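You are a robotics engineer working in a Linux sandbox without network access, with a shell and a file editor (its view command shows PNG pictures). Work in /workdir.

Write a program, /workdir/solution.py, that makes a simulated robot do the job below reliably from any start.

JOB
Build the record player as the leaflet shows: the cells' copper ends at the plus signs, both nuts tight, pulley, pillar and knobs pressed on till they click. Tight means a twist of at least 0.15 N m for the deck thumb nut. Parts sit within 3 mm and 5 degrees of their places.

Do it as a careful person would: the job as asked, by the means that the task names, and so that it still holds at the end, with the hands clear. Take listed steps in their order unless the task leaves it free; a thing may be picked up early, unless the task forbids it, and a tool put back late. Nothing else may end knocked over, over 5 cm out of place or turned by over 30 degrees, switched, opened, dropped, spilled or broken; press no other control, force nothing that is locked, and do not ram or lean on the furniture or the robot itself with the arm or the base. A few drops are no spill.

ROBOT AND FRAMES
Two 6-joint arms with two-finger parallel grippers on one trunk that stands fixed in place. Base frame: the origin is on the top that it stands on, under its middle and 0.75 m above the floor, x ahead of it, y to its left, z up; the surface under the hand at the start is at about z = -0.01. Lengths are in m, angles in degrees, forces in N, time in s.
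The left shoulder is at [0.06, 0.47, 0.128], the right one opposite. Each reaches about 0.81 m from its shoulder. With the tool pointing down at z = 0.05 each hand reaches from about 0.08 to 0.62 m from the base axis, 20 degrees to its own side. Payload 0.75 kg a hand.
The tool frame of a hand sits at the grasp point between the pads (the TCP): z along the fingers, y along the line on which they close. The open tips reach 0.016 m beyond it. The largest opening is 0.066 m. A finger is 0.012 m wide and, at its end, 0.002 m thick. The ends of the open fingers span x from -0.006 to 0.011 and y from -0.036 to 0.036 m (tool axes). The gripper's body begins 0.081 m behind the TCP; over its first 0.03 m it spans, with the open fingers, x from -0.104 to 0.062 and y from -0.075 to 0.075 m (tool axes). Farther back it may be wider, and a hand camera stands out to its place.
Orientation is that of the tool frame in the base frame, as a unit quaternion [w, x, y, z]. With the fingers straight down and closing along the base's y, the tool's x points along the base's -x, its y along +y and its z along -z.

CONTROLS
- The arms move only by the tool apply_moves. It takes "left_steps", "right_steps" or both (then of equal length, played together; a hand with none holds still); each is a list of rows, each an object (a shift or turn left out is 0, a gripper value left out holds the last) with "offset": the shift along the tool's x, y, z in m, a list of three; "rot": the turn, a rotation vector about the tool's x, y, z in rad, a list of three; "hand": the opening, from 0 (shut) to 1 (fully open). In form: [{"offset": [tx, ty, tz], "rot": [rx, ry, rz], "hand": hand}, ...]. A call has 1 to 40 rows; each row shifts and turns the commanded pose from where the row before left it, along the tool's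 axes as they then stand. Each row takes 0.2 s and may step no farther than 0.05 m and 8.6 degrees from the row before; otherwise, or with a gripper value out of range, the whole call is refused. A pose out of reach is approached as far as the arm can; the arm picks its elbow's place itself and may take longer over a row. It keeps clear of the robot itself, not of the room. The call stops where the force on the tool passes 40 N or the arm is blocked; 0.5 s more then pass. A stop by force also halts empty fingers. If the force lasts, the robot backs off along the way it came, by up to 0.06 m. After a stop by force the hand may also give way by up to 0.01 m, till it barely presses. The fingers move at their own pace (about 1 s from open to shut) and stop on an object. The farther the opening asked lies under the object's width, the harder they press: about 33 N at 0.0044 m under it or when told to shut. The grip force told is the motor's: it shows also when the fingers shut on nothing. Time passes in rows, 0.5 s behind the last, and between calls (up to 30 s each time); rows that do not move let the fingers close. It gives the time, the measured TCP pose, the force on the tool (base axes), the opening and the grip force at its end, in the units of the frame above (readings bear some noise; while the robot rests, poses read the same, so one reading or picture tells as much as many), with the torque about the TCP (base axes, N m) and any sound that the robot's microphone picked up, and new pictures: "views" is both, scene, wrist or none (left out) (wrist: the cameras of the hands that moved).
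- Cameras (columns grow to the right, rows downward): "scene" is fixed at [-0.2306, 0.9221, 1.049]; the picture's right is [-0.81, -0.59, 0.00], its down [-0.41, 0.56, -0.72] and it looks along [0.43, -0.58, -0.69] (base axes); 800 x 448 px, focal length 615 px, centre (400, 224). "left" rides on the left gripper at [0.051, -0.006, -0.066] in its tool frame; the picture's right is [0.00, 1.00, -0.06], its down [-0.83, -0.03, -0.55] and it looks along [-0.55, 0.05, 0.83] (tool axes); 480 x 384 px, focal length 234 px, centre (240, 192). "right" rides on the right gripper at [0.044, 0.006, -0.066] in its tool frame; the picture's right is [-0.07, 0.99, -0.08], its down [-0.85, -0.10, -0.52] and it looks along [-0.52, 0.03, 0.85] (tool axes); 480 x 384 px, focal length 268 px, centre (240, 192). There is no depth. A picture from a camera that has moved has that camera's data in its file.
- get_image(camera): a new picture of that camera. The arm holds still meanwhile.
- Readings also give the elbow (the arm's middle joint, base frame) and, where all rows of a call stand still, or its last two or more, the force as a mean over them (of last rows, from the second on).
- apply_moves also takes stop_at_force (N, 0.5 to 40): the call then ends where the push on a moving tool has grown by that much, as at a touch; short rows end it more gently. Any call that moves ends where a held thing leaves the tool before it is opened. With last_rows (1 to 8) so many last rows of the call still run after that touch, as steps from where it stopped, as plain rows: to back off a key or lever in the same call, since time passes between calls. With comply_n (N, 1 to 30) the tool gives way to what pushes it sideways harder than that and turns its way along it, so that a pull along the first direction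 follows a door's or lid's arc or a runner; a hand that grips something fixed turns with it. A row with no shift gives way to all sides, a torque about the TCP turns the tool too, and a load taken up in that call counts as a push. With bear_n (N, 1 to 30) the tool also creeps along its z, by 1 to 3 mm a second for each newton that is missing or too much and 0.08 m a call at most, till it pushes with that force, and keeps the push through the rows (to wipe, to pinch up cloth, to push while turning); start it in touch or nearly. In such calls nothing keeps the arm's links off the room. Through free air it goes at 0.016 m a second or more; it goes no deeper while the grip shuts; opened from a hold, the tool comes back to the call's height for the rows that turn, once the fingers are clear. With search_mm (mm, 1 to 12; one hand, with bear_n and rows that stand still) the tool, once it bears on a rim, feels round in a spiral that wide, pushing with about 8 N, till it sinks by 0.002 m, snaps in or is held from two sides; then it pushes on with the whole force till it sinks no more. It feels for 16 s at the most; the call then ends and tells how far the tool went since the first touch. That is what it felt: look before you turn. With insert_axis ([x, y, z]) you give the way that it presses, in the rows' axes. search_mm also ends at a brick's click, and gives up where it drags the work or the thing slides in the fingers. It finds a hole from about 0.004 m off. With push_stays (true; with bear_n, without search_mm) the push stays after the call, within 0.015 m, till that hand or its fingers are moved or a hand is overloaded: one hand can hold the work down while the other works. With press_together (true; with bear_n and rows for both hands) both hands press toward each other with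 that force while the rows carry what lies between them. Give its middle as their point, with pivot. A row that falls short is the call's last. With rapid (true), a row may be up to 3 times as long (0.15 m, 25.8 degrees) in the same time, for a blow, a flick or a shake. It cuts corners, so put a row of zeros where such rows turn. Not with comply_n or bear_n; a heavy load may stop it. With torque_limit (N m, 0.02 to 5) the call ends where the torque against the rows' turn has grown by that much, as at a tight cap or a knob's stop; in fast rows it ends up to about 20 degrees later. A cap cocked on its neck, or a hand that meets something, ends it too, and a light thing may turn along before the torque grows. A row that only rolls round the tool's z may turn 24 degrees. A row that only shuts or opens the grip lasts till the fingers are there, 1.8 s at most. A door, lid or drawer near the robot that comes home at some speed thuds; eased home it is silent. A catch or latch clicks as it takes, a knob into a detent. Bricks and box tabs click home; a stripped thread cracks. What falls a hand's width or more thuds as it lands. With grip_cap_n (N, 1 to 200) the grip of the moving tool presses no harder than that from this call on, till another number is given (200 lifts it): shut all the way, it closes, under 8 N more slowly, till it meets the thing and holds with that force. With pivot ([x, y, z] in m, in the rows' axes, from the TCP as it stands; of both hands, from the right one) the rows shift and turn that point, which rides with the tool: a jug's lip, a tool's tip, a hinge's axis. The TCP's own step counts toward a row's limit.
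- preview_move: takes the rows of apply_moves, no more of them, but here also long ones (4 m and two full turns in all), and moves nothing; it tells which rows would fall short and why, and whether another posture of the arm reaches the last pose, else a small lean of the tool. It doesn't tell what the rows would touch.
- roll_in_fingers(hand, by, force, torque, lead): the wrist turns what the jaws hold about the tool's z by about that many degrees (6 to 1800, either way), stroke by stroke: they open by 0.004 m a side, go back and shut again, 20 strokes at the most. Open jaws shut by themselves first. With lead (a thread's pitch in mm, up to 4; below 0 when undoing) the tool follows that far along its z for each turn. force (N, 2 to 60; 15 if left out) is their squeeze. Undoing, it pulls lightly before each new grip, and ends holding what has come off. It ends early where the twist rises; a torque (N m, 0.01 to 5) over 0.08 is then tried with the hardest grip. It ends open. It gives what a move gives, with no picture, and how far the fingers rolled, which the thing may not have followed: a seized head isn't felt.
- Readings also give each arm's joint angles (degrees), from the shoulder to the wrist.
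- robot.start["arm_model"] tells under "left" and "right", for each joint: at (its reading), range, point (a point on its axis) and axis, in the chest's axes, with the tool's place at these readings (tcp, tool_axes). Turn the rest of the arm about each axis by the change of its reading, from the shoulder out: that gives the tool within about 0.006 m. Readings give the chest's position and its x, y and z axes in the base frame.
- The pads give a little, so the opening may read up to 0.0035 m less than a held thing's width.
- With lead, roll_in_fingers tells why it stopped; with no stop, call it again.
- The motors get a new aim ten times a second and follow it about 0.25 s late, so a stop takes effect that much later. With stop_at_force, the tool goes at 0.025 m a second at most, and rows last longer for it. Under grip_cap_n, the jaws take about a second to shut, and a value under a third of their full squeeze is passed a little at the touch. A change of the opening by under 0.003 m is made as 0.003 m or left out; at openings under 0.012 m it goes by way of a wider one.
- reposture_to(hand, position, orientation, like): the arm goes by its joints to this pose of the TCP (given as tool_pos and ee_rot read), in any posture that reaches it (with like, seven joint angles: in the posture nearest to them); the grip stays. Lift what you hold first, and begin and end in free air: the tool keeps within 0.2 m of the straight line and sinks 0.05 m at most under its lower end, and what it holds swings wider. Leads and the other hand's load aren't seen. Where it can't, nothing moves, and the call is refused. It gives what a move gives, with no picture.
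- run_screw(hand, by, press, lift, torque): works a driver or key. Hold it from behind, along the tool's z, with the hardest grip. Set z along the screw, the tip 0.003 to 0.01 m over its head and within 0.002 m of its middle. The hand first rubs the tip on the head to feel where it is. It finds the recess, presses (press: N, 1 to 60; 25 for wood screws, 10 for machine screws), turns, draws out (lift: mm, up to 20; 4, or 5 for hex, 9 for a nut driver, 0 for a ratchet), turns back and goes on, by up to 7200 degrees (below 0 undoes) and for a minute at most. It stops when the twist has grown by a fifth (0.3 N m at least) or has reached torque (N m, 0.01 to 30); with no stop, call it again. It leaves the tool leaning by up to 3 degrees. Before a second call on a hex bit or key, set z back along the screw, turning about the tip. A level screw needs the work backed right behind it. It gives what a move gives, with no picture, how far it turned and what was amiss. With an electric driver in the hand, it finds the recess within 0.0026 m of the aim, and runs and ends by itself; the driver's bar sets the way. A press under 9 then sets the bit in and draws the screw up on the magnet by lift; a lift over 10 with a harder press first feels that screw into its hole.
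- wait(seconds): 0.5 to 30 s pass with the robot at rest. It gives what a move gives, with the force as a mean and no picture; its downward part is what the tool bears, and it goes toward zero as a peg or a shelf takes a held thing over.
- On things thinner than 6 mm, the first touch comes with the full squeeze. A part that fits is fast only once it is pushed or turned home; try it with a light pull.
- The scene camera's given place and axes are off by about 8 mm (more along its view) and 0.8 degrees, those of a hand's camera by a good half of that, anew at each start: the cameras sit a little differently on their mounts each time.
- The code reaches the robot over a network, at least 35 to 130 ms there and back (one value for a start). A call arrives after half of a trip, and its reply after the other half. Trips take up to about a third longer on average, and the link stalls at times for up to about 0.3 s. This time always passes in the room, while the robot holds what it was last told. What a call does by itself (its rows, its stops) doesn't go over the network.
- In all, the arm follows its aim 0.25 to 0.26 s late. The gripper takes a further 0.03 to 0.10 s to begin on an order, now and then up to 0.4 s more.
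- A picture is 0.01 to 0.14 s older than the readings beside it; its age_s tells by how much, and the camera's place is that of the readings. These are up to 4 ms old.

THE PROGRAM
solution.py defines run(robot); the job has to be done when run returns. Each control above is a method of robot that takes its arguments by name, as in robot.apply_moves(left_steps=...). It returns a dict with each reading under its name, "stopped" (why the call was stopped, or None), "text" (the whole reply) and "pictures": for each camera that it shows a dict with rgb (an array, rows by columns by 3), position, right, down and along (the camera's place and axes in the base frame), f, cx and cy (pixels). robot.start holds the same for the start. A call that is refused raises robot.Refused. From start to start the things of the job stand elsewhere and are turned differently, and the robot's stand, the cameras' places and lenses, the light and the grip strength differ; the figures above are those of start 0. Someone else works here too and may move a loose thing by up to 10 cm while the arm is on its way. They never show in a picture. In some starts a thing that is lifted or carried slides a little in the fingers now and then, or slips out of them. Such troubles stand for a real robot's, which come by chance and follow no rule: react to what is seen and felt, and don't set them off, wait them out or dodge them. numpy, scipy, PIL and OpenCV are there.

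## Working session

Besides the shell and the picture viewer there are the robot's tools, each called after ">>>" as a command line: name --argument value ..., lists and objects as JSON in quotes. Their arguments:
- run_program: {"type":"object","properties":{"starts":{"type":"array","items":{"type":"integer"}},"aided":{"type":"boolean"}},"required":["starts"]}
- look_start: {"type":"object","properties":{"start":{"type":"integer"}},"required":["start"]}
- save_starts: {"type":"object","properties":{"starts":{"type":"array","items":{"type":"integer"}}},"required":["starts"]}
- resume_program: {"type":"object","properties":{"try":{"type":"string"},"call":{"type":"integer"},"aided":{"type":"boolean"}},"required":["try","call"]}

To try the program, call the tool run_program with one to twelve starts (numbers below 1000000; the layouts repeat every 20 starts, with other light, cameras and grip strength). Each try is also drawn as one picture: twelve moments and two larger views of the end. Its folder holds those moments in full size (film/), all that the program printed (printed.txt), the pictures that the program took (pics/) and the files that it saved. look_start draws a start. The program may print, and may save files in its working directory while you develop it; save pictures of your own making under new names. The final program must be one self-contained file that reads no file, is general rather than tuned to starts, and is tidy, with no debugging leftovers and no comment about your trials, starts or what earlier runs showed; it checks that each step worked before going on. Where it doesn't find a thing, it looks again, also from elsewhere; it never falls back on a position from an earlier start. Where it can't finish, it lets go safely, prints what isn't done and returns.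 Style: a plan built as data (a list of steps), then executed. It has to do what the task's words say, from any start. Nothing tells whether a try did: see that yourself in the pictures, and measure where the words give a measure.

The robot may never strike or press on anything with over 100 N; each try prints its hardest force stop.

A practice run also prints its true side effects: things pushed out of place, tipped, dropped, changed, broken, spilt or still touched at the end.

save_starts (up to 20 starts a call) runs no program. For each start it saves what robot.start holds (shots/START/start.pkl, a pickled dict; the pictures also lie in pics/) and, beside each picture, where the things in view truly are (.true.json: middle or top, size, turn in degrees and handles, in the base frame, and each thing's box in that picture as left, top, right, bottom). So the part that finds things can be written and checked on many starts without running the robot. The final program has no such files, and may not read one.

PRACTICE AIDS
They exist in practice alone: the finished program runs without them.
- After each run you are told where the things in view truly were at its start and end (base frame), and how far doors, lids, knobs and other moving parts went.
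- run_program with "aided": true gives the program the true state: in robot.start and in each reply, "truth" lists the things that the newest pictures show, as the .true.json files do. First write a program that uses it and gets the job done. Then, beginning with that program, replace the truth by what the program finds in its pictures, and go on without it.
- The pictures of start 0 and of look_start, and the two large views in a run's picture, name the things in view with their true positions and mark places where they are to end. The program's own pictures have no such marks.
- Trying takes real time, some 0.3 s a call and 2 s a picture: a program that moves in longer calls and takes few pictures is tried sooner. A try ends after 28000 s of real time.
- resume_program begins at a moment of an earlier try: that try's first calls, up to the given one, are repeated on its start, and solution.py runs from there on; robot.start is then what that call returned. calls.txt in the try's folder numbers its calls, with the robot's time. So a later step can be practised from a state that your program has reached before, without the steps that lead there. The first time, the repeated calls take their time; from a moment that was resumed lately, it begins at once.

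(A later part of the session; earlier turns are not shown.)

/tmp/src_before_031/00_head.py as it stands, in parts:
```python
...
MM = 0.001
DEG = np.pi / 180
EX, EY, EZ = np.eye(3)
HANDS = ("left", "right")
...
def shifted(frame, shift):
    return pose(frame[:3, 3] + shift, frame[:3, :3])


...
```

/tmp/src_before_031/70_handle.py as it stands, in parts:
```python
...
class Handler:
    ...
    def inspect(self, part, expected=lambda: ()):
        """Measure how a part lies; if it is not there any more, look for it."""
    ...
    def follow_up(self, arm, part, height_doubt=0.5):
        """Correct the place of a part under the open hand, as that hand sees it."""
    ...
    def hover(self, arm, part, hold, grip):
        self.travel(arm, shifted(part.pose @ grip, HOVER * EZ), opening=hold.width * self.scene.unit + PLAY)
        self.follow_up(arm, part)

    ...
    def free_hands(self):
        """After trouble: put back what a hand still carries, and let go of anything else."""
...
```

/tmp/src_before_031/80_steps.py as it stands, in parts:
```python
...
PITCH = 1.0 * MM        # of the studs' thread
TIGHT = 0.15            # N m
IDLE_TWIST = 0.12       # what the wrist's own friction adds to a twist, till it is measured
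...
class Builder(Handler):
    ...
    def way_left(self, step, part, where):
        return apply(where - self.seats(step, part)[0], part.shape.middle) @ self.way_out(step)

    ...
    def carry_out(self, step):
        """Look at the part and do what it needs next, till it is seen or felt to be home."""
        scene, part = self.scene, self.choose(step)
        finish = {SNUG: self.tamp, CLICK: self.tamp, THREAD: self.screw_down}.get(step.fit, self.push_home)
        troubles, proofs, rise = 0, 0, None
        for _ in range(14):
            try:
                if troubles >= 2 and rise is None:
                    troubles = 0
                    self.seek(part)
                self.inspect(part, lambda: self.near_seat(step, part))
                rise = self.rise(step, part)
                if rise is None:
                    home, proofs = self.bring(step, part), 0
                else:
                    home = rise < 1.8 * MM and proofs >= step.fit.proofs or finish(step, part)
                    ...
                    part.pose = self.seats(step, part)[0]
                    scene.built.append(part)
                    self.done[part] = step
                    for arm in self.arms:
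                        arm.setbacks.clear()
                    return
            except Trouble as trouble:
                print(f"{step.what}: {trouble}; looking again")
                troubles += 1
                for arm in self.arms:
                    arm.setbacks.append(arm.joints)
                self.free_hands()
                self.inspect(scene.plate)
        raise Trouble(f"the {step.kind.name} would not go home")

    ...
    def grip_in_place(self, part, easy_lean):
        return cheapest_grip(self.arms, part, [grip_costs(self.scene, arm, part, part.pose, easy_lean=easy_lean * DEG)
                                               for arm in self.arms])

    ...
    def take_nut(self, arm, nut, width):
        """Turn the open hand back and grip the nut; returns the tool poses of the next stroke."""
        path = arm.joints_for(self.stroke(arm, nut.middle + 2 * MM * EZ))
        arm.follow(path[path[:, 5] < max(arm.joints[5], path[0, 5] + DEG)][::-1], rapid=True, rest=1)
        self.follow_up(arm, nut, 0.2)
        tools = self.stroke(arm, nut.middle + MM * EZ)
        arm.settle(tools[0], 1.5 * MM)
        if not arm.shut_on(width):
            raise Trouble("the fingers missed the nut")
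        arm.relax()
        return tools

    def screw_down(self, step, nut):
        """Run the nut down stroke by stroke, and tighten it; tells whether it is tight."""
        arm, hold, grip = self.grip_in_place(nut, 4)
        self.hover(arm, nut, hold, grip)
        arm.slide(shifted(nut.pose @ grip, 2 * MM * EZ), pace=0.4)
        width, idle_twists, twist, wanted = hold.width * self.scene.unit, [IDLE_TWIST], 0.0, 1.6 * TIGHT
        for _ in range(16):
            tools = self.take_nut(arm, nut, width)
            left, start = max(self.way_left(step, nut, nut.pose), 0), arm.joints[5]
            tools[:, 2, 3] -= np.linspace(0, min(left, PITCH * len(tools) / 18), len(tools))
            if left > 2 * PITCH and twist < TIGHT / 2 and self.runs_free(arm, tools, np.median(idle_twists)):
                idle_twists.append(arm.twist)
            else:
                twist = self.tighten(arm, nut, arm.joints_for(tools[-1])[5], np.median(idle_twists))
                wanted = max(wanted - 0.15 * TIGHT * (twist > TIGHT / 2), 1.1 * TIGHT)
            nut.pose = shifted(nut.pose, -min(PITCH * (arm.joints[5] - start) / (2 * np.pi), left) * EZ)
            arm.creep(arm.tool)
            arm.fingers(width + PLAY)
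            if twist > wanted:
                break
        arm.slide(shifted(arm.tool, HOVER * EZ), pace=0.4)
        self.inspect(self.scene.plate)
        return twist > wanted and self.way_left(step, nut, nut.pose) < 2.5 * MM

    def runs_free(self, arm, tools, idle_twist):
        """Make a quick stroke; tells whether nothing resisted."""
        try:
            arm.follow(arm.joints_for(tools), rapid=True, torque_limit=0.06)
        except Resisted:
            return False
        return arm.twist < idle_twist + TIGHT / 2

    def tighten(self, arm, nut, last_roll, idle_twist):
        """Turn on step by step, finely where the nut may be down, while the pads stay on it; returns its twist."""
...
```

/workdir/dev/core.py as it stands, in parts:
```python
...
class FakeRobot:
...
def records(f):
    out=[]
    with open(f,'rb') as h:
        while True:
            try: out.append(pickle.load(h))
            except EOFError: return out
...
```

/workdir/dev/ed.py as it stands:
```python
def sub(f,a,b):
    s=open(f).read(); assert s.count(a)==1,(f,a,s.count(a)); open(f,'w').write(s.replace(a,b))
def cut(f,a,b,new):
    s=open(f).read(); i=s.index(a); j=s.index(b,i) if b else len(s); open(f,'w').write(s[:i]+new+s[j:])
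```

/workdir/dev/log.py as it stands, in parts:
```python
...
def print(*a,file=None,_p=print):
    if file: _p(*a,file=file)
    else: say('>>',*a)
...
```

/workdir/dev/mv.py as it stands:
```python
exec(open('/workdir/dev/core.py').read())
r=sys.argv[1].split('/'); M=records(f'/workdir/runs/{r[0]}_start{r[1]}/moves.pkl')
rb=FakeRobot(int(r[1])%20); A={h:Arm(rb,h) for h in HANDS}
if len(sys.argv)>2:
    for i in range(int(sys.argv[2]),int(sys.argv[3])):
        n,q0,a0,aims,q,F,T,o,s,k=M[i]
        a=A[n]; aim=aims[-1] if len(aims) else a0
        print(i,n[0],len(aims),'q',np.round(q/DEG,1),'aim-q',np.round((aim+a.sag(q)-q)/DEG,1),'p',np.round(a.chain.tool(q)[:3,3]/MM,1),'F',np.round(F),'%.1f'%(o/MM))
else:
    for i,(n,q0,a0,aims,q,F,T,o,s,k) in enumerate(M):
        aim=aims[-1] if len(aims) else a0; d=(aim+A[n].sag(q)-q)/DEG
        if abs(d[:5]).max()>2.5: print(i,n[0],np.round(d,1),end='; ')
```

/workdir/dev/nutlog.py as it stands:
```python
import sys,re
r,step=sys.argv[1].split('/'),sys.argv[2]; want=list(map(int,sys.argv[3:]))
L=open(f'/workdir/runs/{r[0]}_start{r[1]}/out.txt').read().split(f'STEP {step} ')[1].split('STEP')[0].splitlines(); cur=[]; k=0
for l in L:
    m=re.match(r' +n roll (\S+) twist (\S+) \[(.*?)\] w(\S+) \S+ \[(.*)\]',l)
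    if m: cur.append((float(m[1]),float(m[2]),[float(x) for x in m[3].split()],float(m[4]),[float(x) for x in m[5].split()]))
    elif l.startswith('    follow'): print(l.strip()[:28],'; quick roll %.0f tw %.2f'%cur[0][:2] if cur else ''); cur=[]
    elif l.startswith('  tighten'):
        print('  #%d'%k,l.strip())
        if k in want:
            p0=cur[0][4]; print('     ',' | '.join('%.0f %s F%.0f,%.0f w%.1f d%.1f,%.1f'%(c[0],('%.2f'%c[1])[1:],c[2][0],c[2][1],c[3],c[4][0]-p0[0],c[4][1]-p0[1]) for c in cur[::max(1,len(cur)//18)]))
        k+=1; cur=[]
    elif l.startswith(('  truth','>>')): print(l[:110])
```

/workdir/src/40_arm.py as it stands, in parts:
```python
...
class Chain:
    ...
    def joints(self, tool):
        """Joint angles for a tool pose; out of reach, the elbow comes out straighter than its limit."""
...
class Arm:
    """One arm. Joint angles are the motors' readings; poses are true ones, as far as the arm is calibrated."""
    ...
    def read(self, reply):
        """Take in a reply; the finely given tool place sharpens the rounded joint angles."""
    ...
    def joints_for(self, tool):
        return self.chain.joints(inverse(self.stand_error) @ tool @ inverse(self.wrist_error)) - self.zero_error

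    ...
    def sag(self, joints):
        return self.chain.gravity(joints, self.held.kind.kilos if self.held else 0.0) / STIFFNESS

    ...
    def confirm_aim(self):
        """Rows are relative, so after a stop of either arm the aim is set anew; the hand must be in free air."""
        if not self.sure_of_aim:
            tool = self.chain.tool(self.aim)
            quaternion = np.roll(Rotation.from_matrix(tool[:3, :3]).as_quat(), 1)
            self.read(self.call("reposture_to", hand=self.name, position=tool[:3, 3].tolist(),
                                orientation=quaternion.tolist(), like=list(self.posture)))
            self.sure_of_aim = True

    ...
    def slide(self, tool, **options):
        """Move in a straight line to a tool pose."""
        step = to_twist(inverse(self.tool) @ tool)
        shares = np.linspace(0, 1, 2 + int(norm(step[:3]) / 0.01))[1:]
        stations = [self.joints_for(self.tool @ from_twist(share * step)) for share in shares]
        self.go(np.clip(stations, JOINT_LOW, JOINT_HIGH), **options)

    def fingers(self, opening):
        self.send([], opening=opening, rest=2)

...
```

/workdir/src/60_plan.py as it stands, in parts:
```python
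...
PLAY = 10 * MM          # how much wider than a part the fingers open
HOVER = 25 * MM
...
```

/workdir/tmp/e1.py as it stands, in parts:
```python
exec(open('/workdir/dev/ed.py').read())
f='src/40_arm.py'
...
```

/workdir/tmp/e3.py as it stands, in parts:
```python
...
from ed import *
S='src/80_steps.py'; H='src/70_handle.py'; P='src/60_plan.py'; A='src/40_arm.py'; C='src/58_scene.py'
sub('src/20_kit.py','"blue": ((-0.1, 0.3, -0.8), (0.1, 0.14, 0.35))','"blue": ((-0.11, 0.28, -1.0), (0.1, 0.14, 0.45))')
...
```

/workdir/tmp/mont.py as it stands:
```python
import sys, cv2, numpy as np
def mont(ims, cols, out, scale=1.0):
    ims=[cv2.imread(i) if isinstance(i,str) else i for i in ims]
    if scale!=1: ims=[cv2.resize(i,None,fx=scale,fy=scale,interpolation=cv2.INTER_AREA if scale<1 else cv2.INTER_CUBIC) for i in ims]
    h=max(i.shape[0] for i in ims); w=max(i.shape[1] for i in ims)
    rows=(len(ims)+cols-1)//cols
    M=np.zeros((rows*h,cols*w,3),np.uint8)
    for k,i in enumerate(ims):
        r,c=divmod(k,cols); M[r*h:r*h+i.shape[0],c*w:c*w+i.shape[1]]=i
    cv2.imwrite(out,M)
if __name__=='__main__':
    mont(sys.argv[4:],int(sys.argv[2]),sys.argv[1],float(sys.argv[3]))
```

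```bash
cd /workdir && cat runs/031_start55/out.txt | sed 's/  */ /g'
```

```text
there q3 46.7 q6 -160 [ 0.2 0.9 -0.2 0. 0.2 -0.6] r 554.0
confirmed q3 46.6 q6 -160 [ 0.2 0.8 -0.1 0. -0. -0.6] r 553.5
 step q3 46.3 q6 -108 [ 0.2 0.5 0.2 0.1 -0.3 0.3] r 555.8
 step q3 46.1 q6 -54 [ 0.2 0.4 0.4 -0. -0.2 0.2] r 559.4
 step q3 45.8 q6 -1 [ 0.1 0.3 0.8 -0.1 -0.4 0.3] r 560.9
 step q3 45.7 q6 52 [ 0.2 0.2 0.8 -0.1 -0.5 0.4] r 559.8
 step q3 46.0 q6 105 [ 0.1 0.2 0.6 0.1 -0.4 0.3] r 556.7
 step q3 46.3 q6 158 [ 0.2 0.2 0.3 0.1 -0.3 0.4] r 554.0
back q3 46.3 q6 -160 [ 0.1 0.2 0.2 -0.2 0. -0.5] r 554.7
 step q3 46.2 q6 -108 [ 0.1 0.2 0.3 0.1 -0.1 0.3] r 556.7
 step q3 45.7 q6 -54 [ 0.2 0.2 0.8 -0.1 -0.5 0.4] r 559.7
 step q3 45.5 q6 -1 [ 0.2 0.1 1.1 -0.1 -0.7 0.4] r 560.9
 step q3 45.7 q6 52 [ 0.1 0.2 0.8 -0.1 -0.1 0.5] r 561.3
 step q3 46.2 q6 105 [ 0.2 0.2 0.3 -0. 0. 0.3] r 557.3
 step q3 45.9 q6 158 [ 0.2 0.2 0.6 0.1 -0.4 0.3] r 554.8
back q3 46.4 q6 -160 [ 0.1 0.3 0.1 -0.2 0.2 -0.6] r 555.2
nudged q3 46.3 q6 -160 [ 0.2 0.2 0.2 -0.3 0.2 0.2] r 555.3
 step q3 46.2 q6 -108 [ 0.1 0.2 0.3 -0. -0.2 0.3] r 556.4
 step q3 46.0 q6 -54 [ 0.1 0.2 0.6 -0.1 -0.2 0.2] r 559.7
 step q3 45.7 q6 -1 [ 0.1 0.1 0.9 -0.2 -0.4 0.4] r 561.3
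 step q3 45.5 q6 52 [ 0.1 0.1 1.1 -0.1 -0.4 0.5] r 560.9
 step q3 46.0 q6 105 [ 0.2 0.2 0.5 -0. 0. 0.3] r 557.9
 step q3 46.1 q6 158 [ 0.1 0.1 0.4 -0. -0.3 0.2] r 554.5
back q3 46.3 q6 -160 [ 0.2 0.2 0.2 -0.3 0.3 -0.6] r 555.5
confirmed q3 46.6 q6 -160 [ 0.1 0.2 -0.1 -0.2 0.3 -0.5] r 554.9
there q3 62.0 q6 -160 [-0.4 -0.7 0.3 0.1 0. -0.4] r 515.4
confirmed q3 62.0 q6 -160 [-0.4 -0.7 0.3 0.1 0. -0.4] r 515.4
 step q3 62.1 q6 -108 [-0.3 -0.6 0.2 0. -0.3 0.3] r 515.9
 step q3 62.1 q6 -54 [-0.3 -0.6 0.2 -0.1 0. 0.2] r 519.9
 step q3 61.9 q6 -2 [-0.3 -0.6 0.5 -0.2 -0.1 0.4] r 521.6
 step q3 61.9 q6 52 [-0.3 -0.6 0.5 -0.1 -0.1 0.2] r 520.6
 step q3 62.0 q6 105 [-0.2 -0.6 0.3 -0. -0.1 0.5] r 517.5
 step q3 62.1 q6 158 [-0.2 -0.6 0.2 0.1 -0.2 0.2] r 514.5
back q3 62.1 q6 -160 [-0.2 -0.6 0.2 -0.2 0.1 -0.3] r 515.2
 step q3 62.1 q6 -108 [-0.2 -0.5 0.2 0. -0.1 0.3] r 516.8
 step q3 61.9 q6 -55 [-0.2 -0.6 0.4 -0.1 -0.5 0.3] r 518.8
 step q3 61.7 q6 -1 [-0.2 -0.5 0.7 -0.2 -0.2 0.1] r 521.9
 step q3 61.7 q6 51 [-0.1 -0.5 0.7 -0.2 -0.3 0.7] r 520.5
 step q3 61.7 q6 105 [-0.2 -0.5 0.6 -0. -0.2 0.5] r 518.0
 step q3 62.0 q6 158 [-0.2 -0.6 0.3 0.1 -0.2 0.4] r 514.9
back q3 62.0 q6 -160 [-0.1 -0.5 0.3 -0.3 -0.1 -0.4] r 515.0
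nudged q3 62.0 q6 -160 [-0.1 -0.5 0.3 -0. 0. -0. ] r 515.3
 step q3 62.1 q6 -108 [-0.2 -0.5 0.3 0. -0.3 0.1] r 515.9
 step q3 61.9 q6 -54 [-0.1 -0.5 0.5 -0.1 -0.5 0.2] r 518.8
 step q3 61.7 q6 -2 [-0.1 -0.5 0.6 -0.3 -0.4 0.4] r 521.1
 step q3 61.7 q6 52 [-0.1 -0.5 0.7 -0.1 -0.2 0.6] r 520.8
 step q3 61.8 q6 105 [-0.1 -0.5 0.5 -0.1 0. 0.6] r 518.4
 step q3 62.0 q6 158 [-0.1 -0.5 0.3 0.1 -0.4 0.4] r 514.1
back q3 61.9 q6 -160 [-0.1 -0.6 0.4 -0.2 -0.4 -0.4] r 514.3
confirmed q3 61.9 q6 -160 [-0.1 -0.6 0.4 -0.2 -0.4 -0.4] r 514.3
```

```bash
cd /workdir && cat > dev/offs.py <<'E'
exec(open('/workdir/dev/core.py').read())
for d in sorted(glob.glob(f'/workdir/runs/{sys.argv[1]}_start*')):
    st=int(d.split('start')[1]); M=records(d+'/moves.pkl'); rb=FakeRobot(st%20); A={h:Arm(rb,h) for h in HANDS}; s=''; last=-999; singles=0
    for i,(n,q0,a0,aims,q,F,T,o,sq,k) in enumerate(M):
        if not len(aims): continue
        singles+=len(aims)==1
        if k.get('rapid') and 'torque_limit' in k and abs(aims[-1][5]-q[5])>20*DEG: s+=' STOP'
        if k.get('rapid') and 'torque_limit' not in k:
            if last<0 or M[last][0]!=n or abs(M[last][4]-q)[:3].max()>8*DEG: s+='\n  %s q3 %.0f:'%(n[0],q[2]/DEG); singles=0
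            e=(aims[-1]+A[n].sag(q)-q)/DEG; s+=' %s%.1f'%('t' if singles>5 else '',e[4]); last=i; singles=0
    print(st,s)
E
python3 dev/offs.py 029;  python3 dev/offs.py 025
```

```text
40 
  r q3 59: -0.1 -0.3 -0.0 -0.2 -0.5 -0.7 t-0.7
  l q3 60: 0.1 0.3 STOP t-0.4 t-0.7 -0.7 -0.4 t-0.8
45 
  r q3 89: 0.3 0.6 0.4 STOP t-0.7 STOP t-0.2 -0.3 t-0.5 t-0.4
  l q3 42: 0.4 -0.2 -0.4 -0.3 STOP t-0.1 t-0.5 t-0.8 t-0.7
47 
  r q3 67: 0.1 -0.1 -0.1 -0.0 -0.0 t-0.1 t-0.7 t-0.5
  l q3 71: -0.0 STOP t-0.4 STOP t0.1 STOP t-0.2 -0.2 t-0.0 t-0.6
48 
  r q3 98: -0.2 -0.1 -0.3 -0.2 -0.4 -0.2 -0.2 t-0.4
  l q3 43: -0.2 STOP t0.7 0.5 STOP t-0.7 -0.5 STOP t-0.5 t-0.6 t-0.4
49 
  r q3 94: -0.1 -0.1 -0.0 -0.0 0.0 t0.1 t-0.2
  l q3 46: -0.3 0.0 0.0 STOP t-0.7 t-0.3 t-0.7 t-0.8 t-0.4
50 
  r q3 86: 0.2 0.4 0.5 0.2 0.4 t0.2
  l q3 50: -0.1 STOP t0.8 0.8 0.7 t0.3 t-0.3
53 
  r q3 92: -0.0 0.1 0.0 -0.3 -0.3 t-0.3 t-0.4
  l q3 58: 0.4 0.2 0.1 0.3 0.1 t0.1 t-0.5
55 
  r q3 87: 0.1 -0.2 -0.1 -0.1 -0.0 -0.1 t-0.2
  l q3 47: -0.2 STOP t-0.7 t-0.3 t-1.2 t-1.0 t-1.7 -2.2
57 
  r q3 89: 0.0 -0.2 -0.0 0.2 0.2 0.4 t0.0
  l q3 46: -0.3 0.1 0.4 0.7 0.9 0.8 t0.1
58 
  l q3 45: -0.2 -0.5 0.4 -0.7 t-0.4 t-0.9 t-1.1
  r q3 78: -0.1 0.1 0.1 -0.2 STOP t0.4 t0.4 t-0.1
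21 
  r q3 97: 0.2 STOP t-0.0 -0.3 -0.4 -0.2 -0.1 t-0.6 t-0.7
  l q3 50: 0.2 STOP t-0.3 STOP t-0.5 -0.9 STOP t0.7 STOP t-0.9 t-1.4 0.4 t-0.0 t-0.4
22 
  r q3 87: -0.1 0.2 -0.0 -0.0 0.1 t-0.2
  l q3 47: -0.1 0.4 -0.2 0.4 t-0.1 t-0.2 t-0.9
23 
  r q3 84: -0.1 -0.2 -0.2 STOP t-0.5 STOP t0.6 0.7 t0.1
  l q3 71: -0.1 -0.1 0.3 -0.1 -0.1 0.2 0.2
24 
  r q3 84: -0.0 -0.1 0.0 -0.1 -0.4 t-0.5 t-0.4 t-0.7
  l q3 46: 0.2 -0.4 STOP t-0.2 t-0.7 -0.9 t-0.8 t-1.7
26 
  r q3 90: -0.1 0.1 -0.2 -0.1 STOP t-0.1 STOP t-0.1 t-0.2 t-0.1 t-0.6
  l q3 45: -0.1 -0.4 0.1 -0.1 -0.5 -0.1 t-0.7 0.0 STOP t-0.0 t-0.5 -0.4 t-0.2 t-0.7
29 
  r q3 94: -0.0 -0.0 0.1 0.1 t0.0 t-0.5 t-0.6
  l q3 48: -0.0 0.4 0.6 0.6 0.7 t0.2 t-0.2
31 
  r q3 77: -0.1 -0.4 -0.3 -0.2 -0.6 t-0.4 t-0.7
  l q3 58: -0.0 -0.1 -0.4 -0.4 -0.2 t-0.2 t-0.4 t-0.5
32 
  r q3 88: 0.3 0.4 -0.2 0.2 0.1 t-0.2 t-0.4
  l q3 47: 0.2 STOP t0.1 t-0.8 -0.5 -0.3 STOP t-0.3 -0.6 -0.5
34 
  r q3 91: -0.2 0.1 0.0 -0.3 -0.4 -0.1 -0.1 t-0.2
  l q3 72: 0.1 0.0 0.2 0.2 -0.0 0.2 t-0.1 t-0.2
36 
  r q3 88: 0.2 -0.0 0.3 0.1 STOP t-0.5 -0.2 t-0.3 t-0.7
  l q3 48: 0.1 0.0 STOP t0.1 t-0.9 -0.3 STOP t0.1 t-0.4 t-0.3
```

```bash
cd /workdir && python3 dev/mv.py 029/55 826 856 | sed 's/  */ /g' | cut -c1-150; grep -n reposture runs/029_start55/calls.txt | tr '\n' ' '; grep STEP runs/029_start55/out.txt | sed -n 6,9p
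```

```text
826 l 1 q [-37.7 51.7 38.1 -2. 94.1 33.6] aim-q [ 0.4 -1.4 2.7 -0.2 -2.4 1.7] p [497.4 122.5 69.2] F [-5. 3. -1.] 22.7
827 l 1 q [-37.8 51.6 38.2 -2. 94.1 36.1] aim-q [ 0.4 -1.3 2.6 -0.3 -2.4 1.7] p [497.1 122.5 69. ] F [ 2. -2. 0.] 22.7
828 l 1 q [-37.8 51.7 38.1 -2. 94.2 38.7] aim-q [ 0.4 -1.4 2.8 -0.3 -2.4 1.6] p [497. 122.3 69. ] F [-7. 4. -2.] 22.7
829 l 1 q [-37.8 51.7 38.1 -2. 94.2 41.2] aim-q [ 0.4 -1.4 2.7 -0.4 -2.4 1.6] p [496.8 122.3 69.1] F [-5. 1. -2.] 22.7
830 l 1 q [-37.8 51.7 38.1 -2.1 94.3 44.1] aim-q [ 0.4 -1.4 2.8 -0.3 -2.5 1.2] p [496.6 122.3 69.3] F [-4. 2. -1.] 22.7
831 l 1 q [-37.8 51.7 38.2 -2.1 94.3 46.3] aim-q [ 0.4 -1.3 2.7 -0.3 -2.5 1.5] p [496.4 122.3 69.3] F [-2. -1. 1.] 22.7
832 l 1 q [-37.8 51.7 38.2 -2.1 94.3 48.6] aim-q [ 0.4 -1.3 2.7 -0.3 -2.4 1.7] p [496.2 122.3 69.3] F [-2. 1. 1.] 22.7
833 l 1 q [-37.8 51.7 38.2 -2.2 94.4 51.2] aim-q [ 0.4 -1.3 2.7 -0.3 -2.5 1.6] p [495.9 122.3 69.2] F [-2. 0. 1.] 22.7
834 l 3 q [-37.8 52.8 35.7 -2.2 96.7 50.8] aim-q [ 0.2 -1.7 2.9 -0. -2.4 0.6] p [494.9 122.4 71.3] F [-11. 8. -9.] 22.7
835 l 0 q [-37.8 52.9 35.6 -2.2 97.1 50.7] aim-q [ 0.2 -1.8 2.9 -0. -2.8 0.7] p [494.2 123.3 70.3] F [-8. 7. -2.] 34.8
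836 l 6 q [-38. 55.9 25.9 -2.4 105.5 49.6] aim-q [ 0.3 -1.2 3.9 0.1 -2.6 0.7] p [491.3 123.2 91.8] F [-11. 7. -3.] 34.8
837 l 20 q [ 3.1 -24.5 110.4 0.7 94.6 -2.2] aim-q [ 2.2 -0.3 1.8 -0.6 -1.9 1.9] p [286.8 484.5 247.7] F [ 4. -1. 3.] 34.8
838 r 28 q [53.4 12.9 84.3 -4.1 55.2 15.7] aim-q [-0.1 0.4 0.9 -0.5 -0.4 1. ] p [376.9 -63.2 193.4] F [-2. -2. -0.] 66.0
839 r 27 q [ 47.2 30.8 50. 6.5 86.7 167.6] aim-q [-0.3 0.7 -0.4 0. 0.1 0.6] p [412.7 -55.5 208.9] F [ -9. -10. -4.] 66.0
840 r 12 q [ 28.5 2.4 114.6 3.1 64.5 109.1] aim-q [-0.3 -0.4 0.4 -0. -0. -0.2] p [ 348.8 -302. 89.3] F [ 6. 4. -1.] 66.0
841 r 21 q [ 26.1 -8. 128.9 9.1 46. -16.9] aim-q [-0.3 -0.4 0.5 0.1 -0.1 -0.5] p [ 338.3 -308.6 86.6] F [ 5. 3. -0.] 66.0
842 r 16 q [12.5 28.9 96.2 30.5 93.6 31.3] aim-q [-0.4 0.8 -0.4 0.2 -0. 0.4] p [ 363.9 -298.8 55.9] F [-7. -1. 1.] 31.0
843 r 5 q [12.2 30.6 96.8 31.1 91.6 30.5] aim-q [-0.3 0.7 0.3 -0.1 -0.2 -0.3] p [ 364.8 -298.4 41.1] F [2. 2. 2.] 31.0
844 r 3 q [12.3 31.4 96.7 30.8 90.7 29.9] aim-q [ 0.4 0.7 -0.2 -0. -0.2 -0. ] p [ 365.6 -298.4 34.7] F [-5. -2. 1.] 31.0
845 r 3 q [12.3 31.8 97. 30.9 90.2 30.1] aim-q [ 0.2 0.8 0.2 -0. -0.2 0.3] p [ 365. -298.3 30.6] F [1. 1. 2.] 31.0
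846 r 0 q [12.3 31.9 97. 31. 90.3 30.1] aim-q [ 0.2 0.6 0.3 -0.1 -0.2 0.3] p [ 364.8 -298.1 30.2] F [-1. -1. 2.] 20.0
847 r 28 q [ 23.6 42.9 56.7 49.3 85.4 -96.8] aim-q [ 0.4 0.8 -0.3 0. -0. -0.5] p [ 492.2 -116.3 126.7] F [-9. -4. -0.] 20.0
848 r 7 q [ 23.6 44.2 59.7 49.5 82.4 -100.1] aim-q [-0.4 1. 0.3 0.5 0.1 -0.4] p [ 492.8 -116.7 98.8] F [1. 1. 3.] 20.0
849 r 4 q [ 23.6 44.6 59.9 50.1 82.2 -100.9] aim-q [-0.4 0.7 0.6 0.2 -0.2 -0.3] p [ 492.4 -115.8 94.6] F [1. 0. 2.] 20.0
850 r 3 q [ 23.5 44.6 60.1 50.1 82. -101. ] aim-q [-0.2 -0.8 0.5 0. -0.2 -0.1] p [ 492.5 -116. 94.1] F [ 7. 3. -2.] 20.0
851 r 3 q [ 23.5 44.8 60.4 50.1 81.7 -101.3] aim-q [-0.1 0.7 0.4 0.1 -0.1 -0.2] p [ 492.5 -116.2 90.2] F [-3. -1. 2.] 20.0
852 r 3 q [ 23.5 45. 60.8 50.3 81.2 -102. ] aim-q [-0.1 0.8 0.3 0.1 -0. 0.1] p [ 492.7 -116.1 87. ] F [3. 1. 1.] 20.0
853 r 3 q [ 23.5 45.1 61. 50.3 81. -102.2] aim-q [-0.1 0.9 0.5 0.3 -0.1 -0.4] p [ 492.9 -116.3 84.5] F [-1. -1. 3.] 20.0
854 r 3 q [ 23.4 45.2 61.2 50.9 80.8 -102.7] aim-q [ 0. 1. 0.4 -0.3 -0.2 -0.2] p [ 493.1 -116. 84. ] F [4. 1. 6.] 20.0
855 r 3 q [ 23.4 45.2 61.3 50.9 80.8 -103. ] aim-q [ 0. 1.5 0.6 -1. -0.3 0.1] p [ 492.8 -116.1 83.9] F [-0. -2. 8.] 20.0
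1:1 0.8 s reposture_to 2:2 1.5 s reposture_to 155:155 366.4 s reposture_to 320:320 625.2 s reposture_to 545:545 932.7 s reposture_to 971:971 1323.9 s reposture_to STEP 5 first nut tight call 323 t 631.2 real 760
STEP 6 second nut tight call 514 t 861.4 real 1413
STEP 7 pillar pressed in call 974 t 1330.1 real 2813
STEP 8 pulley pressed on call 1000 t 1377.2 real 2887
```

```bash
cd /workdir && for d in runs/029_start*; do echo -n "${d#*start}: "; grep -E "^  tighten|^STEP [67] " $d/out.txt | awk '/STEP/{printf "| "; next}{printf "%s/%s@%s ", substr($2,2),substr($4,2),$6}'; echo; done; python3 dev/nutlog.py 029/58 5 0 1 2 3 | cut -c1-900 | tail -8
```

```text
40: .05/.13@322 .26/.13@148 | .08/.11@318 .06/.11@321 .08/.11@324 .28/.11@137 | 
45: .04/.14@321 .02/.14@225 .03/.14@321 .03/.14@321 .25/.14@162 | .08/.10@317 .07/.10@321 .07/.10@324 .07/.10@324 .26/.10@95 | 
47: .05/.12@202 .04/.12@321 .06/.12@46 .27/.12@246 | .06/.12@292 .03/.12@225 .05/.12@225 .05/.12@321 .06/.12@297 .25/.12@210 | 
48: .02/.12@322 .28/.12@169 | .02/.12@117 .06/.11@279 .07/.09@288 .09/.09@300 .06/.09@255 .28/.09@233 | 
49: .07/.12@322 .05/.12@322 .27/.12@113 | .10/.08@216 .08/.08@321 .10/.08@325 .10/.08@45 .08/.08@324 .26/.08@79 | 
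50: .06/.12@322 .26/.12@260 | .03/.12@147 .04/.11@322 .05/.11@322 .27/.11@235 | 
53: .04/.12@322 .05/.12@322 .26/.12@73 | .06/.10@322 .07/.10@322 .26/.10@75 | 
55: .03/.14@322 .27/.14@241 | .10/.12@318 .09/.12@321 .10/.12@243 .09/.12@324 .04/.12@321 .00/.12@2 .26/.12@212 | 
57: .05/.12@322 .28/.12@318 | .08/.10@320 .28/.10@262 | 
58: .07/.10@325 .05/.10@286 .05/.10@322 .30/.10@79 | .03/.12@93 .02/.12@321 .05/.12@321 .26/.12@21 | 
      -157 .09 F10,-7 w23.2 d0.0,0.0 | -152 .11 F0,-0 w23.2 d0.0,0.1 | -144 .12 F-6,5 w23.2 d-0.4,0.1 | -131 .08 F5,-5 w23.2 d-0.1,0.3 | -119 .10 F2,-2 w23.2 d0.3,0.4 | -108 .09 F-2,2 w23.2 d0.0,0.5 | -96 .09 F-3,4 w23.0 d0.0,0.5 | -84 .12 F-2,-0 w23.0 d0.0,0.2 | -72 .10 F-4,2 w23.0 d-0.2,0.1 | -59 .11 F-6,3 w23.0 d-0.1,-0.1 | -48 .13 F-11,7 w23.0 d0.0,-0.2 | -36 .11 F-10,7 w23.0 d0.0,-0.7 | -24 .12 F-8,6 w23.0 d-0.3,-0.7 | -11 .07 F7,-6 w23.0 d-0.3,-1.1 | 1 .14 F-5,3 w23.0 d-0.6,-1.4 | 13 .14 F7,-7 w23.2 d-0.6,-1.4 | 24 .14 F-9,5 w23.2 d-1.1,-1.7 | 37 .12 F-2,1 w23.2 d-1.3,-1.8 | 49 .12 F5,-5 w23.2 d-1.5,-1.7 | 61 .15 F4,-4 w23.0 d-1.8,-1.9 | 73 .14 F-1,-0 w23.0 d-2.1,-1.8 | 84 .12 F-3,1 w23.0 d-2.3,-1.6 | 96 .09 F1,-2 w23.0 d-2.5,-1.4 | 108 .14 F-5,3 w23.0 d-2.7,-1.0 | 120 .12 F-4,2 w23.0 d-2.8,-0.7
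follow [-1.7 0.5 0.0] 0.17 p 
  #2 tighten 0.05 idle 0.10 after 322 deg x 0.4 w 23.7
      -158 .08 F1,-1 w23.8 d0.0,0.0 | -151 .07 F-12,9 w23.8 d-0.1,0.1 | -133 .09 F6,-5 w23.7 d0.3,0.2 | -115 .10 F-8,5 w23.7 d0.4,0.1 | -97 .06 F3,-2 w23.7 d0.3,0.1 | -78 .13 F-13,10 w23.7 d0.5,0.1 | -61 .12 F8,-6 w23.7 d0.6,-0.2 | -43 .12 F2,-1 w23.7 d0.7,-0.4 | -24 .09 F-0,-0 w23.7 d0.6,-0.6 | -7 .14 F6,-6 w23.8 d0.6,-0.7 | 12 .15 F3,-3 w23.8 d0.5,-0.9 | 30 .14 F-14,10 w23.7 d0.2,-0.9 | 47 .12 F-8,5 w23.7 d0.4,-0.8 | 65 .13 F0,-1 w23.7 d0.3,-0.9 | 83 .11 F-3,1 w23.5 d0.1,-0.8 | 102 .10 F7,-6 w23.5 d0.2,-0.7 | 119 .13 F-2,2 w23.7 d0.1,-0.5 | 137 .14 F-7,6 w23.7 d0.1,-0.5 | 155 .13 F-6,4 w23.7 d0.4,-0.3
follow [-1.9 0.4 -0.0] 0.17  
  #3 tighten 0.30 idle 0.10 after 79 deg x 0.6 w 23.2
      -158 .09 F-8,7 w23.2 d0.0,0.0 | -156 .10 F-13,10 w23.2 d0.0,0.0 | -153 .12 F-14,10 w23.2 d0.0,0.0 | -151 .08 F-12,10 w23.2 d0.0,0.2 | -145 .05 F-10,8 w23.2 d0.2,0.2 | -139 .09 F-12,10 w23.2 d0.4,0.1 | -133 .06 F-13,9 w23.0 d0.4,0.1 | -127 .13 F-8,6 w23.0 d0.5,0.2 | -121 .09 F-10,9 w23.0 d0.6,0.2 | -115 .12 F-9,8 w23.0 d0.8,0.1 | -109 .10 F-6,5 w23.0 d0.9,0.0 | -103 .12 F1,-1 w23.0 d0.9,0.1 | -97 .16 F4,-4 w23.0 d1.1,0.0 | -91 .28 F3,-4 w23.0 d1.1,-0.2 | -88 .33 F-12,10 w23.0 d1.1,-0.2 | -86 .31 F9,-8 w23.0 d1.3,-0.3 | -83 .37 F9,-8 w23.0 d1.2,-0.3 | -81 .43 F-1,0 w23.2 d1.2,-0.2
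>> Done: first nut tight
```

```bash
cd /workdir && python3 - <<'E'
exec(open('dev/ed.py').read())
f='src/80_steps.py'
sub(f,'''rapid=True, rest=1)
        self.follow_up(arm, nut, 0.2)''','''rapid=True, rest=1)
        arm.confirm_aim()
        self.follow_up(arm, nut, 0.2)''')
cut(f,'    def screw_down','    def runs_free','''    def screw_down(self, step, nut):
        """Run the nut down stroke by stroke, till it resists a fresh grip at once; tells whether it is tight."""
        arm, hold, grip = self.grip_in_place(nut, 4)
        self.hover(arm, nut, hold, grip)
        arm.slide(shifted(nut.pose @ grip, 2 * MM * EZ), pace=0.4)
        width, idle_twists, twist, wanted = hold.width * self.scene.unit, [IDLE_TWIST], 0.0, 1.6 * TIGHT
        for _ in range(16):
            tools = self.take_nut(arm, nut, width)
            left, start = max(self.way_left(step, nut, nut.pose), 0), arm.joints[5]
            tools[:, 2, 3] -= np.linspace(0, min(left, PITCH * len(tools) / 18), len(tools))
            if left > 2 * PITCH and twist < TIGHT and self.runs_free(arm, tools, np.median(idle_twists)):
                idle_twists.append(arm.twist)
            else:
                twist = self.tighten(arm, nut, arm.joints_for(tools[-1])[5], np.median(idle_twists))
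                wanted = max(wanted - 0.15 * TIGHT * (twist > TIGHT), 1.1 * TIGHT)
            roll = arm.joints[5] - start
            nut.pose = shifted(nut.pose, -min(PITCH * roll / (2 * np.pi), left) * EZ)
            arm.fingers(width + PLAY)
            arm.sure_of_aim, tight = False, twist > wanted and roll < 60 * DEG
            if tight:
                break
        arm.slide(shifted(arm.tool, HOVER * EZ), pace=0.4)
        self.inspect(self.scene.plate)
        return tight and self.way_left(step, nut, nut.pose) < 2.5 * MM

''')
sub(f,'''        troubles, proofs, rise = 0, 0, None
        for _ in range(14):
            try:
                if troubles >= 2''','''        troubles, proofs, rise, upset = 0, 0, None, False
        for _ in range(14):
            try:
                if upset:
                    self.free_hands()
                    self.inspect(scene.plate)
                    upset = False
                if troubles >= 2''')
sub(f,'''                troubles += 1
                for arm in self.arms:
                    arm.setbacks.append(arm.joints)
                self.free_hands()
                self.inspect(scene.plate)
''','''                troubles, upset = troubles + 1, True
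                for arm in self.arms:
                    arm.setbacks.append(arm.joints)
''')
f='src/40_arm.py'
sub(f,'"""Rows are relative, so after a stop of either arm the aim is set anew; the hand must be in free air."""','"""Rows are relative, so after a stop or a long hold the aim is set anew; the hand must be in free air."""')
E
bash dev/lg.sh 029/57 13 30 500; bash dev/lg.sh 029/57 14 70 330
```

```text
STEP 13 tone arm on the pillar and in its rest call 1000 t 1615.4 real 3073
  measure tone arm  0.58 moved [-0.6 1.0 -0.6] tilt 0 pic 153
    follow [0.2 0.1 0.2] 0.60 pic 154
  picked right lean 4 off [-0.1 -0.0 -0.4] w 16.5/17.6 29N
    grip moved [-0.7 -0.0 -0.1] [-0.0 -0.1 0.1] pic 155
    sight deck 0.78 [0.3 0.1 0.0]
    grip moved [0.5 -0.0 0.0] [-0.0 -0.1 0.1] pic 156
    sight deck 0.65 [0.1 -0.2 -0.6]
[-0.3 -0.0 1.6] 0 0; [0.4 0.8 -0.2] 0 5; [-0.4 -0.3 -5.7] 0 2;   IN pecks 1 at [-0.4 -0.3 -5.7] lean 5
[-0.4 -0.3 -9.2] 0 1; [-0.3 -0.3 -13.2] 0 0; [-0.6 -0.4 -14.6] 0 9; [-0.6 -0.4 -14.6] 0 6; [-0.5 -0.4 -14.6] +2 6; [-0.6 -0.5 -14.5] +2 10; [-0.6 -0.4 -14.7] 0 2;     sight deck 0.76 [-0.2 -0.7 0.2]
  measure tone arm  0.60 moved [-0.1 0.0 2.4] tilt 1 pic 158
  rise 1.2
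  truth tone arm [108.8 14.4 76.6] tilt 0 yaw -83.0 case [0.415, -0.014] -83.0
>> Done: tone arm on the pillar and in its rest
STEP 14 counterweight on the tone arm call 1036 t 1676.7 real 3186
STEP 14 counterweight on the tone arm call 1036 t 1676.7 real 3186
  measure counterweight  0.78 moved [0.2 0.9 0.2] tilt 90 pic 160
    follow [0.8 -0.2 0.1] 0.36 pic 161
  picked right lean 14 off [0.2 0.1 -1.2] w 16.5/17.6 29N
    grip moved [0.0 0.1 0.0] [0.0 0.1 0.0] pic 162
    sight deck 0.83 [0.4 -0.1 -0.9]
    sight tone arm 0.55 [-0.4 -0.3 0.0]
    grip moved [-0.1 0.0 -0.1] [0.0 -0.2 0.0] pic 163
    sight deck 0.64 [0.0 0.1 0.1]
    sight tone arm 0.52 [-0.0 0.1 -0.1]
[1.0 -2.3 -0.7] 0 -3; [1.9 -2.4 0.1] 0 -2; [2.6 0.6 1.0] 0 -3; [-0.7 -3.9 -2.3] 0 0; [-1.0 -2.8 -2.4] 0 -0; [-1.1 -4.5 -2.9] 0 -0; [-0.2 -1.1 0.8] 0 -1; [2.8 0.1 0.5] 0 -3; [-1.3 -2.6 -2.3] 0 1; [-1.3 -2.3 -2.3] 0 -2;    TEXT heard: pop
[-3.1 -4.5 -0.9] 0 1; [-3.0 -4.2 -0.7] 0 -1; [-0.4 0.2 0.9] 0 -2; [1.0 0.5 1.9] 0 -2; [-2.0 -2.5 -0.7] 0 -2; [-2.1 -1.1 -0.8] 0 -2; [-3.5 -4.0 -0.1] 0 0; [-3.5 -4.0 0.2] 0 -3; [-0.2 0.5 1.8] 0 -2; [2.8 -0.5 2.1] 0 -1; [2.4 0.2 1.7] 0 -3; [-1.5 -2.1 0.1] 0 2; [-2.4 -1.9 -0.1] 0 -3; [-3.4 -5.4 -1.0] 0 -1; [-3.6 -4.8 -1.1] 0 -3; [0
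    grip moved [-0.1 -0.0 -0.0] [0.0 0.1 0.1] pic 164
    sight deck 0.62 [-0.6 0.3 0.6]
    sight tone arm 0.50 [0.5 -0.1 0.1]
[0.7 -1.9 -1.5] 0 -2; [2.0 -1.4 -0.7] 0 -2; [-2.0 -3.1 -1.9] 0 0; [-1.6 -3.5 -1.1] 0 -3; [-3.4 -4.8 -1.6] 0 -0; [-3.3 -4.6 -1.4] 0 -2; [-0.8 0.1 -0.7] 0 -2; [1.9 -1.0 -0.7] 0 -2; [2.4 1.0 -0.2] 0 -3; [-0.8 -3.1 -1.4] 0 1; [-2.3 -0.3 -2.7] 0 -2; [-3.5 -4.1 -1.7] 0 -0; [-4.0 -3.6 0.4] 0 -4; [0.1 -0.3 -0.0] 0 -2; [2.8 0.1 -0.1] 0 -
    grip moved [0.0 0.0 0.0] [0.0 0.2 0.0] pic 165
    sight deck 0.60 [-0.0 0.0 0.1]
    sight tone arm 0.54 [-0.8 0.0 0.0]
[2.1 -0.9 -3.7] 0 -0; [2.2 -1.8 -0.7] 0 -2; [1.9 0.1 0.3] 0 -2; [-0.7 -2.7 -4.0] 0 0; [-1.0 -1.6 -0.8] 0 -3; [-2.2 -3.9 -2.3] 0 0; [-3.3 -5.0 -1.7] 0 -2; [-3.3 -4.0 -0.2] 0 -4; [0.4 -0.6 0.2] 0 -3; [2.3 0.2 0.0] 0 -1; [-1.6 -1.4 -2.5] 0 -2; [-1.1 0.7 2.5] 0 0; [-2.9 -2.4 -0.1] 0 1; [-3.3 -3.4 0.6] 0 1; [0.6 0.2 0.1] 0 -2; [2.2 -
>> counterweight on the tone arm: the counterweight did not find its seat; looking again
  put down at [137.8 -7.1 7.2] tilt 90
    grip moved [0.0 -0.0 0.1] [0.0 0.3 0.0] pic 166
[0.2 1.6 -0.5] 0 4; [0.2 1.6 -0.5] +2 3; [0.2 1.6 -0.6] +3 7; [0.2 1.7 -0.6] 0 5;   measure deck  0.55 moved [-0.3 -0.2 0.2] tilt 0 pic 168
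  measure counterweight  0.78 moved [0.3 3.3 -1.1] tilt 90 pic 170
    follow [-0.2 0.5 0.1] 0.34 pic 171
  picked right lean 14 off [0.7 -0.0 0.6] w 15.4/17.6 29N
    grip moved [-0.2 0.0 0.0] [0.0 -0.1 -0.0] pic 172
    sight deck 0.76 [-0.3 -0.1 -0.3]
    sight tone arm 0.57 [-0.4 0.2 0.0]
    grip moved [0.0 -0.0 -0.0] [0.0 0.0 -0.0] pic 173
    sight deck 0.64 [0.7 0.3 0.6]
    sight tone arm 0.42 [-0.4 -0.7 0.0]
[3.0 0.0 2.7] 0 -1; [1.7 -0.6 -0.6] 0 -1; [0.2 -3.2 -1.4] 0 0; [-0.0 -2.6 -1.3] 0 -0; [-0.5 -3.8 -1.9] 0 -2; [2.8 -0.4 0.7] 0 -0; [-0.0 -1.0 -0.8] 0 0; [-0.3 -2.8 -0.3] 0 -3; [-0.7 -1.6 2.0] 0 -2; [3.5 -2.0 0.3] 0 -2; [1.9 2.5 0.8] 0 -1; [-0.7 0.5 -1.3] 0 0; [-1.6 -0.3 0.4] 0 0; [-2.4 -2.9 0.6] 0 -3; [-1.7 -2.6 1.1] 0 -4; [2.4 -
[-10.9 -2.8 -0.5] 0 1; [-13.4 -3.3 -0.4] 0 0; [-16.8 -3.2 -0.2] 0 1; [-16.5 -3.4 -0.5] 0 -1;     sight deck 0.78 [-0.7 -0.9 -0.9]
  measure counterweight  0.63 moved [-0.8 0.2 -0.5] tilt 89 pic 175
  rise 0.9
  truth counterweight [109.3 77.1 77.6] tilt 27 yaw -83.0 case [0.414, -0.014] -83.0
  measure deck  0.52 moved [0.3 0.8 0.9] tilt 0 pic 177
    sight deck 0.70 [0.8 0.1 -0.2]
[-0.9 -0.4 -0.6] 0 1; [-1.1 -0.8 -0.6] +2 3; [-1.4 -1.0 -0.8] +3 4; [-1.8 -1.4 -0.7] +4 2; [-1.8 -1.3 -0.7] +2 5; [-2.0 -1.7 -1.0] +5 11; [-2.2 -1.8 -0.9] +7 12;    TEXT heard: snap
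[-2.2 -1.9 -1.8] +7 15; >> Done: counterweight on the tone arm
END 1301 t 2075.9 cpu 182
```

```bash
cd /workdir && for d in runs/025_start* runs/029_start*; do echo -n "${d#*start}: "; sed -n '/^STEP 14 /,$p' $d/out.txt | grep -oE "(NOT )?IN pecks [0-9]+ at \[[^]]*\]|heard: [a-z]+|truth counterweight \[[^]]*\]" | tr '\n' ';' | sed 's/pecks //g; s/truth counterweight//g'; echo; done; cat dev/brief.py | head -30; for s in 0 1 2 3 4 5 6 7 8 9 10 11 12 13; do echo -n "step $s: "; for d in runs/025_start* runs/029_start*; do sed -n "/^STEP $s /,/^STEP $((s+1)) /p" $d/out.txt | grep -oE "(NOT )?IN pecks [0-9]+" | sed 's/NOT IN pecks /X/; s/IN pecks //' | tr '\n' ','; echo -n " "; done; echo; done
```

```text
21: 
22: IN 1 at [-9.5 -0.8 -0.1]; [108.5 78.5 76.2];
23: heard: pop;IN 2 at [-8.1 -2.4 3.4]; [106.8 78.5 77.5]; [106.6 77.4 77.5];heard: snap;
24: IN 1 at [-9.1 -1.1 0.3];heard: pop; [106.3 76.7 77.2];heard: snap;
26: IN 1 at [-9.3 -3.2 -1.2]; [108.5 78.4 75.4];
29: 
31: IN 6 at [-10.7 -0.7 1.0];heard: pop; [106.3 77.1 77.8];heard: snap;
32: IN 1 at [-8.0 0.7 1.6]; [108.2 78.5 75.5];
34: IN 1 at [-8.5 3.1 1.4]; [107.7 77.9 75.8];
36: IN 1 at [-9.4 1.4 1.0]; [108.1 78.8 75.6];
40: IN 6 at [-8.8 -1.2 -1.0]; [106.6 78.6 75.3];
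45: IN 1 at [-9.4 -1.1 0.4]; [108.8 79.5 75.6]; [109.7 78.3 75.6];
47: IN 1 at [-8.0 -1.5 -0.9]; [107.7 79.2 76.3];
48: IN 2 at [-10.0 -1.5 1.0]; [107.9 77.5 75.1];
49: 
50: IN 1 at [-10.3 -2.0 -1.0]; [108.1 75.5 75.2];
53: IN 1 at [-8.2 -2.8 0.7]; [108.3 78.9 76.3]; [108.3 78.9 76.3]; [107.1 78.1 76.3];
55: IN 1 at [-9.8 -1.2 0.5]; [108.8 77.1 76.0];
57: heard: pop;NOT IN 8 at [-2.2 -3.3 0.2];NOT IN 8 at [-4.1 -1.1 4.0];NOT IN 8 at [-3.9 -1.1 2.7];IN 5 at [-8.2 -1.2 -0.2]; [109.3 77.1 77.6];heard: snap;
58: IN 1 at [10.1 1.9 1.1]; [106.3 78.1 75.1];
import sys,re,glob
# brief.py run [starts...] : one line a start, only what was out of the ordinary
run=sys.argv[1]; lo=0
for d in sorted(glob.glob(f'/workdir/runs/{run}_start*'),key=lambda d:int(d.split('start')[1])):
    st=d.split('start')[1]
    if sys.argv[2:] and st not in sys.argv[2:]: continue
    try: L=open(d+'/out.txt').read().splitlines()
    except OSError: print(st,'no log'); continue
    out=[]; cur=['pre']; n=0
    for l in L+['STEP 99']:
        s=l.strip(); w=s.split()
        if not w: continue
        if w[0]=='STEP':
            if cur[1:]: out.append(cur[0]+':'+','.join(cur[1:]))
            cur=[w[1]]; n=0
        elif w[0]=='measure':
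            m=re.search(r'(FAILED)? ?([\d.]+) moved \[(.*)\] tilt (\d+) pic (\d+)',s); mv=max(abs(float(x)) for x in m[3].split()[:2])
            if m[1]: cur.append(f'FAIL {w[1]} {m[2]}#{m[5]}')
            elif float(m[2])<.38 or mv>4 or 4<int(m[4])%90<86: cur.append(f'{w[1][:4]} {m[2]} mv{mv:.0f} t{m[4]}#{m[5]}')
        elif w[0]=='find_again': cur.append('seek '+s.split(' ',2)[2].replace('moved ','').replace(' pic ','#'))
        elif w[0]=='picked':
            n+=1
            if int(w[3])>30 or n>1: cur.append(f'pick{w[1][0]}{w[3]}')
        elif w[0]=='put': n-=1; cur.append('put') if cur[0] not in'56' else 0
        elif w[0]=='IN' and int(w[2])>2: cur.append('p'+w[2])
        elif w[0]=='NOT': cur.append('NOTIN')
        elif w[0]=='tighten': cur.append('T'+w[1][1:])
        elif w[0]=='bore' and float(w[1])>=30 and 'click' not in s and cur[0] not in('2','3'): cur.append('noclick')
        elif w[0]=='TEXT' and ('heard' in s or 'stopped' in s) and 'torque grew' not in s and not (s.endswith('heard: snap') and cur[0] in('7','8','9','10')): cur.append(re.sub(r'stopped in.*hand\): ','',s[5:])[:45])
        elif w[0]=='>>' and 'Done' not in s: cur.append('!'+s.split(': ',1)[-1].replace('; looking again','')[:70])
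step 0: 2, 1, 1, 1, 1, 1, 1, 1, 1, 1, 1, 1, 1, 1, 1, 1, 1, 1, 1, 1, 
step 1: 2, 1, 1, 1, 1, 2, 1, 1, 1, 1, 1, 1, 1, 1, 1, 5, 1, 1, 1, 1, 
step 2: 1, 1, 1, 1, 1, 1, 1, 1, 1, 1, 1, 1,  1, 1, 1, 1, 1, 1, 1, 
step 3: 1, 1, 1, 1, 1, 1, 1, 1, 1, 1, 1, 1, 1, 1, 1, 1, 1, 1, 1, 1, 
step 4: 1, 1, 1, 1, 1, 1, 1, 1, 1, 2, 1, 1, 1, 1, 1, 1, 1, 4, 1, 1, 
step 5: 1, 2, 1, 1, 1, 1, 1, 1, 2, 1, 1, 3, 1, 5, 1, 2, 1, 1, 2, 1, 
step 6: 2, 1, 1, 2, 1, 1, 1, 1, 1, 2, 2, 5, 1, 4, 3, 2, 1, 1, 1, 3, 
step 7: 1, 1, 1, 1, 1, 1, X8,6, 7, 1, 1, 5, 1, 1, 1, 1, 1, 1, 1, 1, 1, 
step 8:  5, 1, 6, 1, 3, 5, 1, 2, 1, 1, 1, 2, 2, 5, 2, 1, 2, 1, X8,1, 
step 9:  1, 1, 1, 2,  1, 3, 1, 1, 1, 1, 1, 1,  1, 1, 2, 1, 3, 
step 10:  1, 1, 1, 1,  1, 1, 1, 1, 1, 1, 2, 1,  2, 2, 2, 2, 2, 
step 11:  1, 1, 1, 1,  1, 1, 2, 1, 3, 1, 2, 1,  1, 1, 2, 2, 1, 
step 12:  1, 1, 2, 1,  1, 2, 1, 1, 1, 1, 1, 1,  1, 1, 4, 2, 1, 
step 13:  1, 1, 1, 2,1,  1, 1, 1, 1, 2, 1, 1, 1,  1,1, 1, 1, 1, 1, 
```

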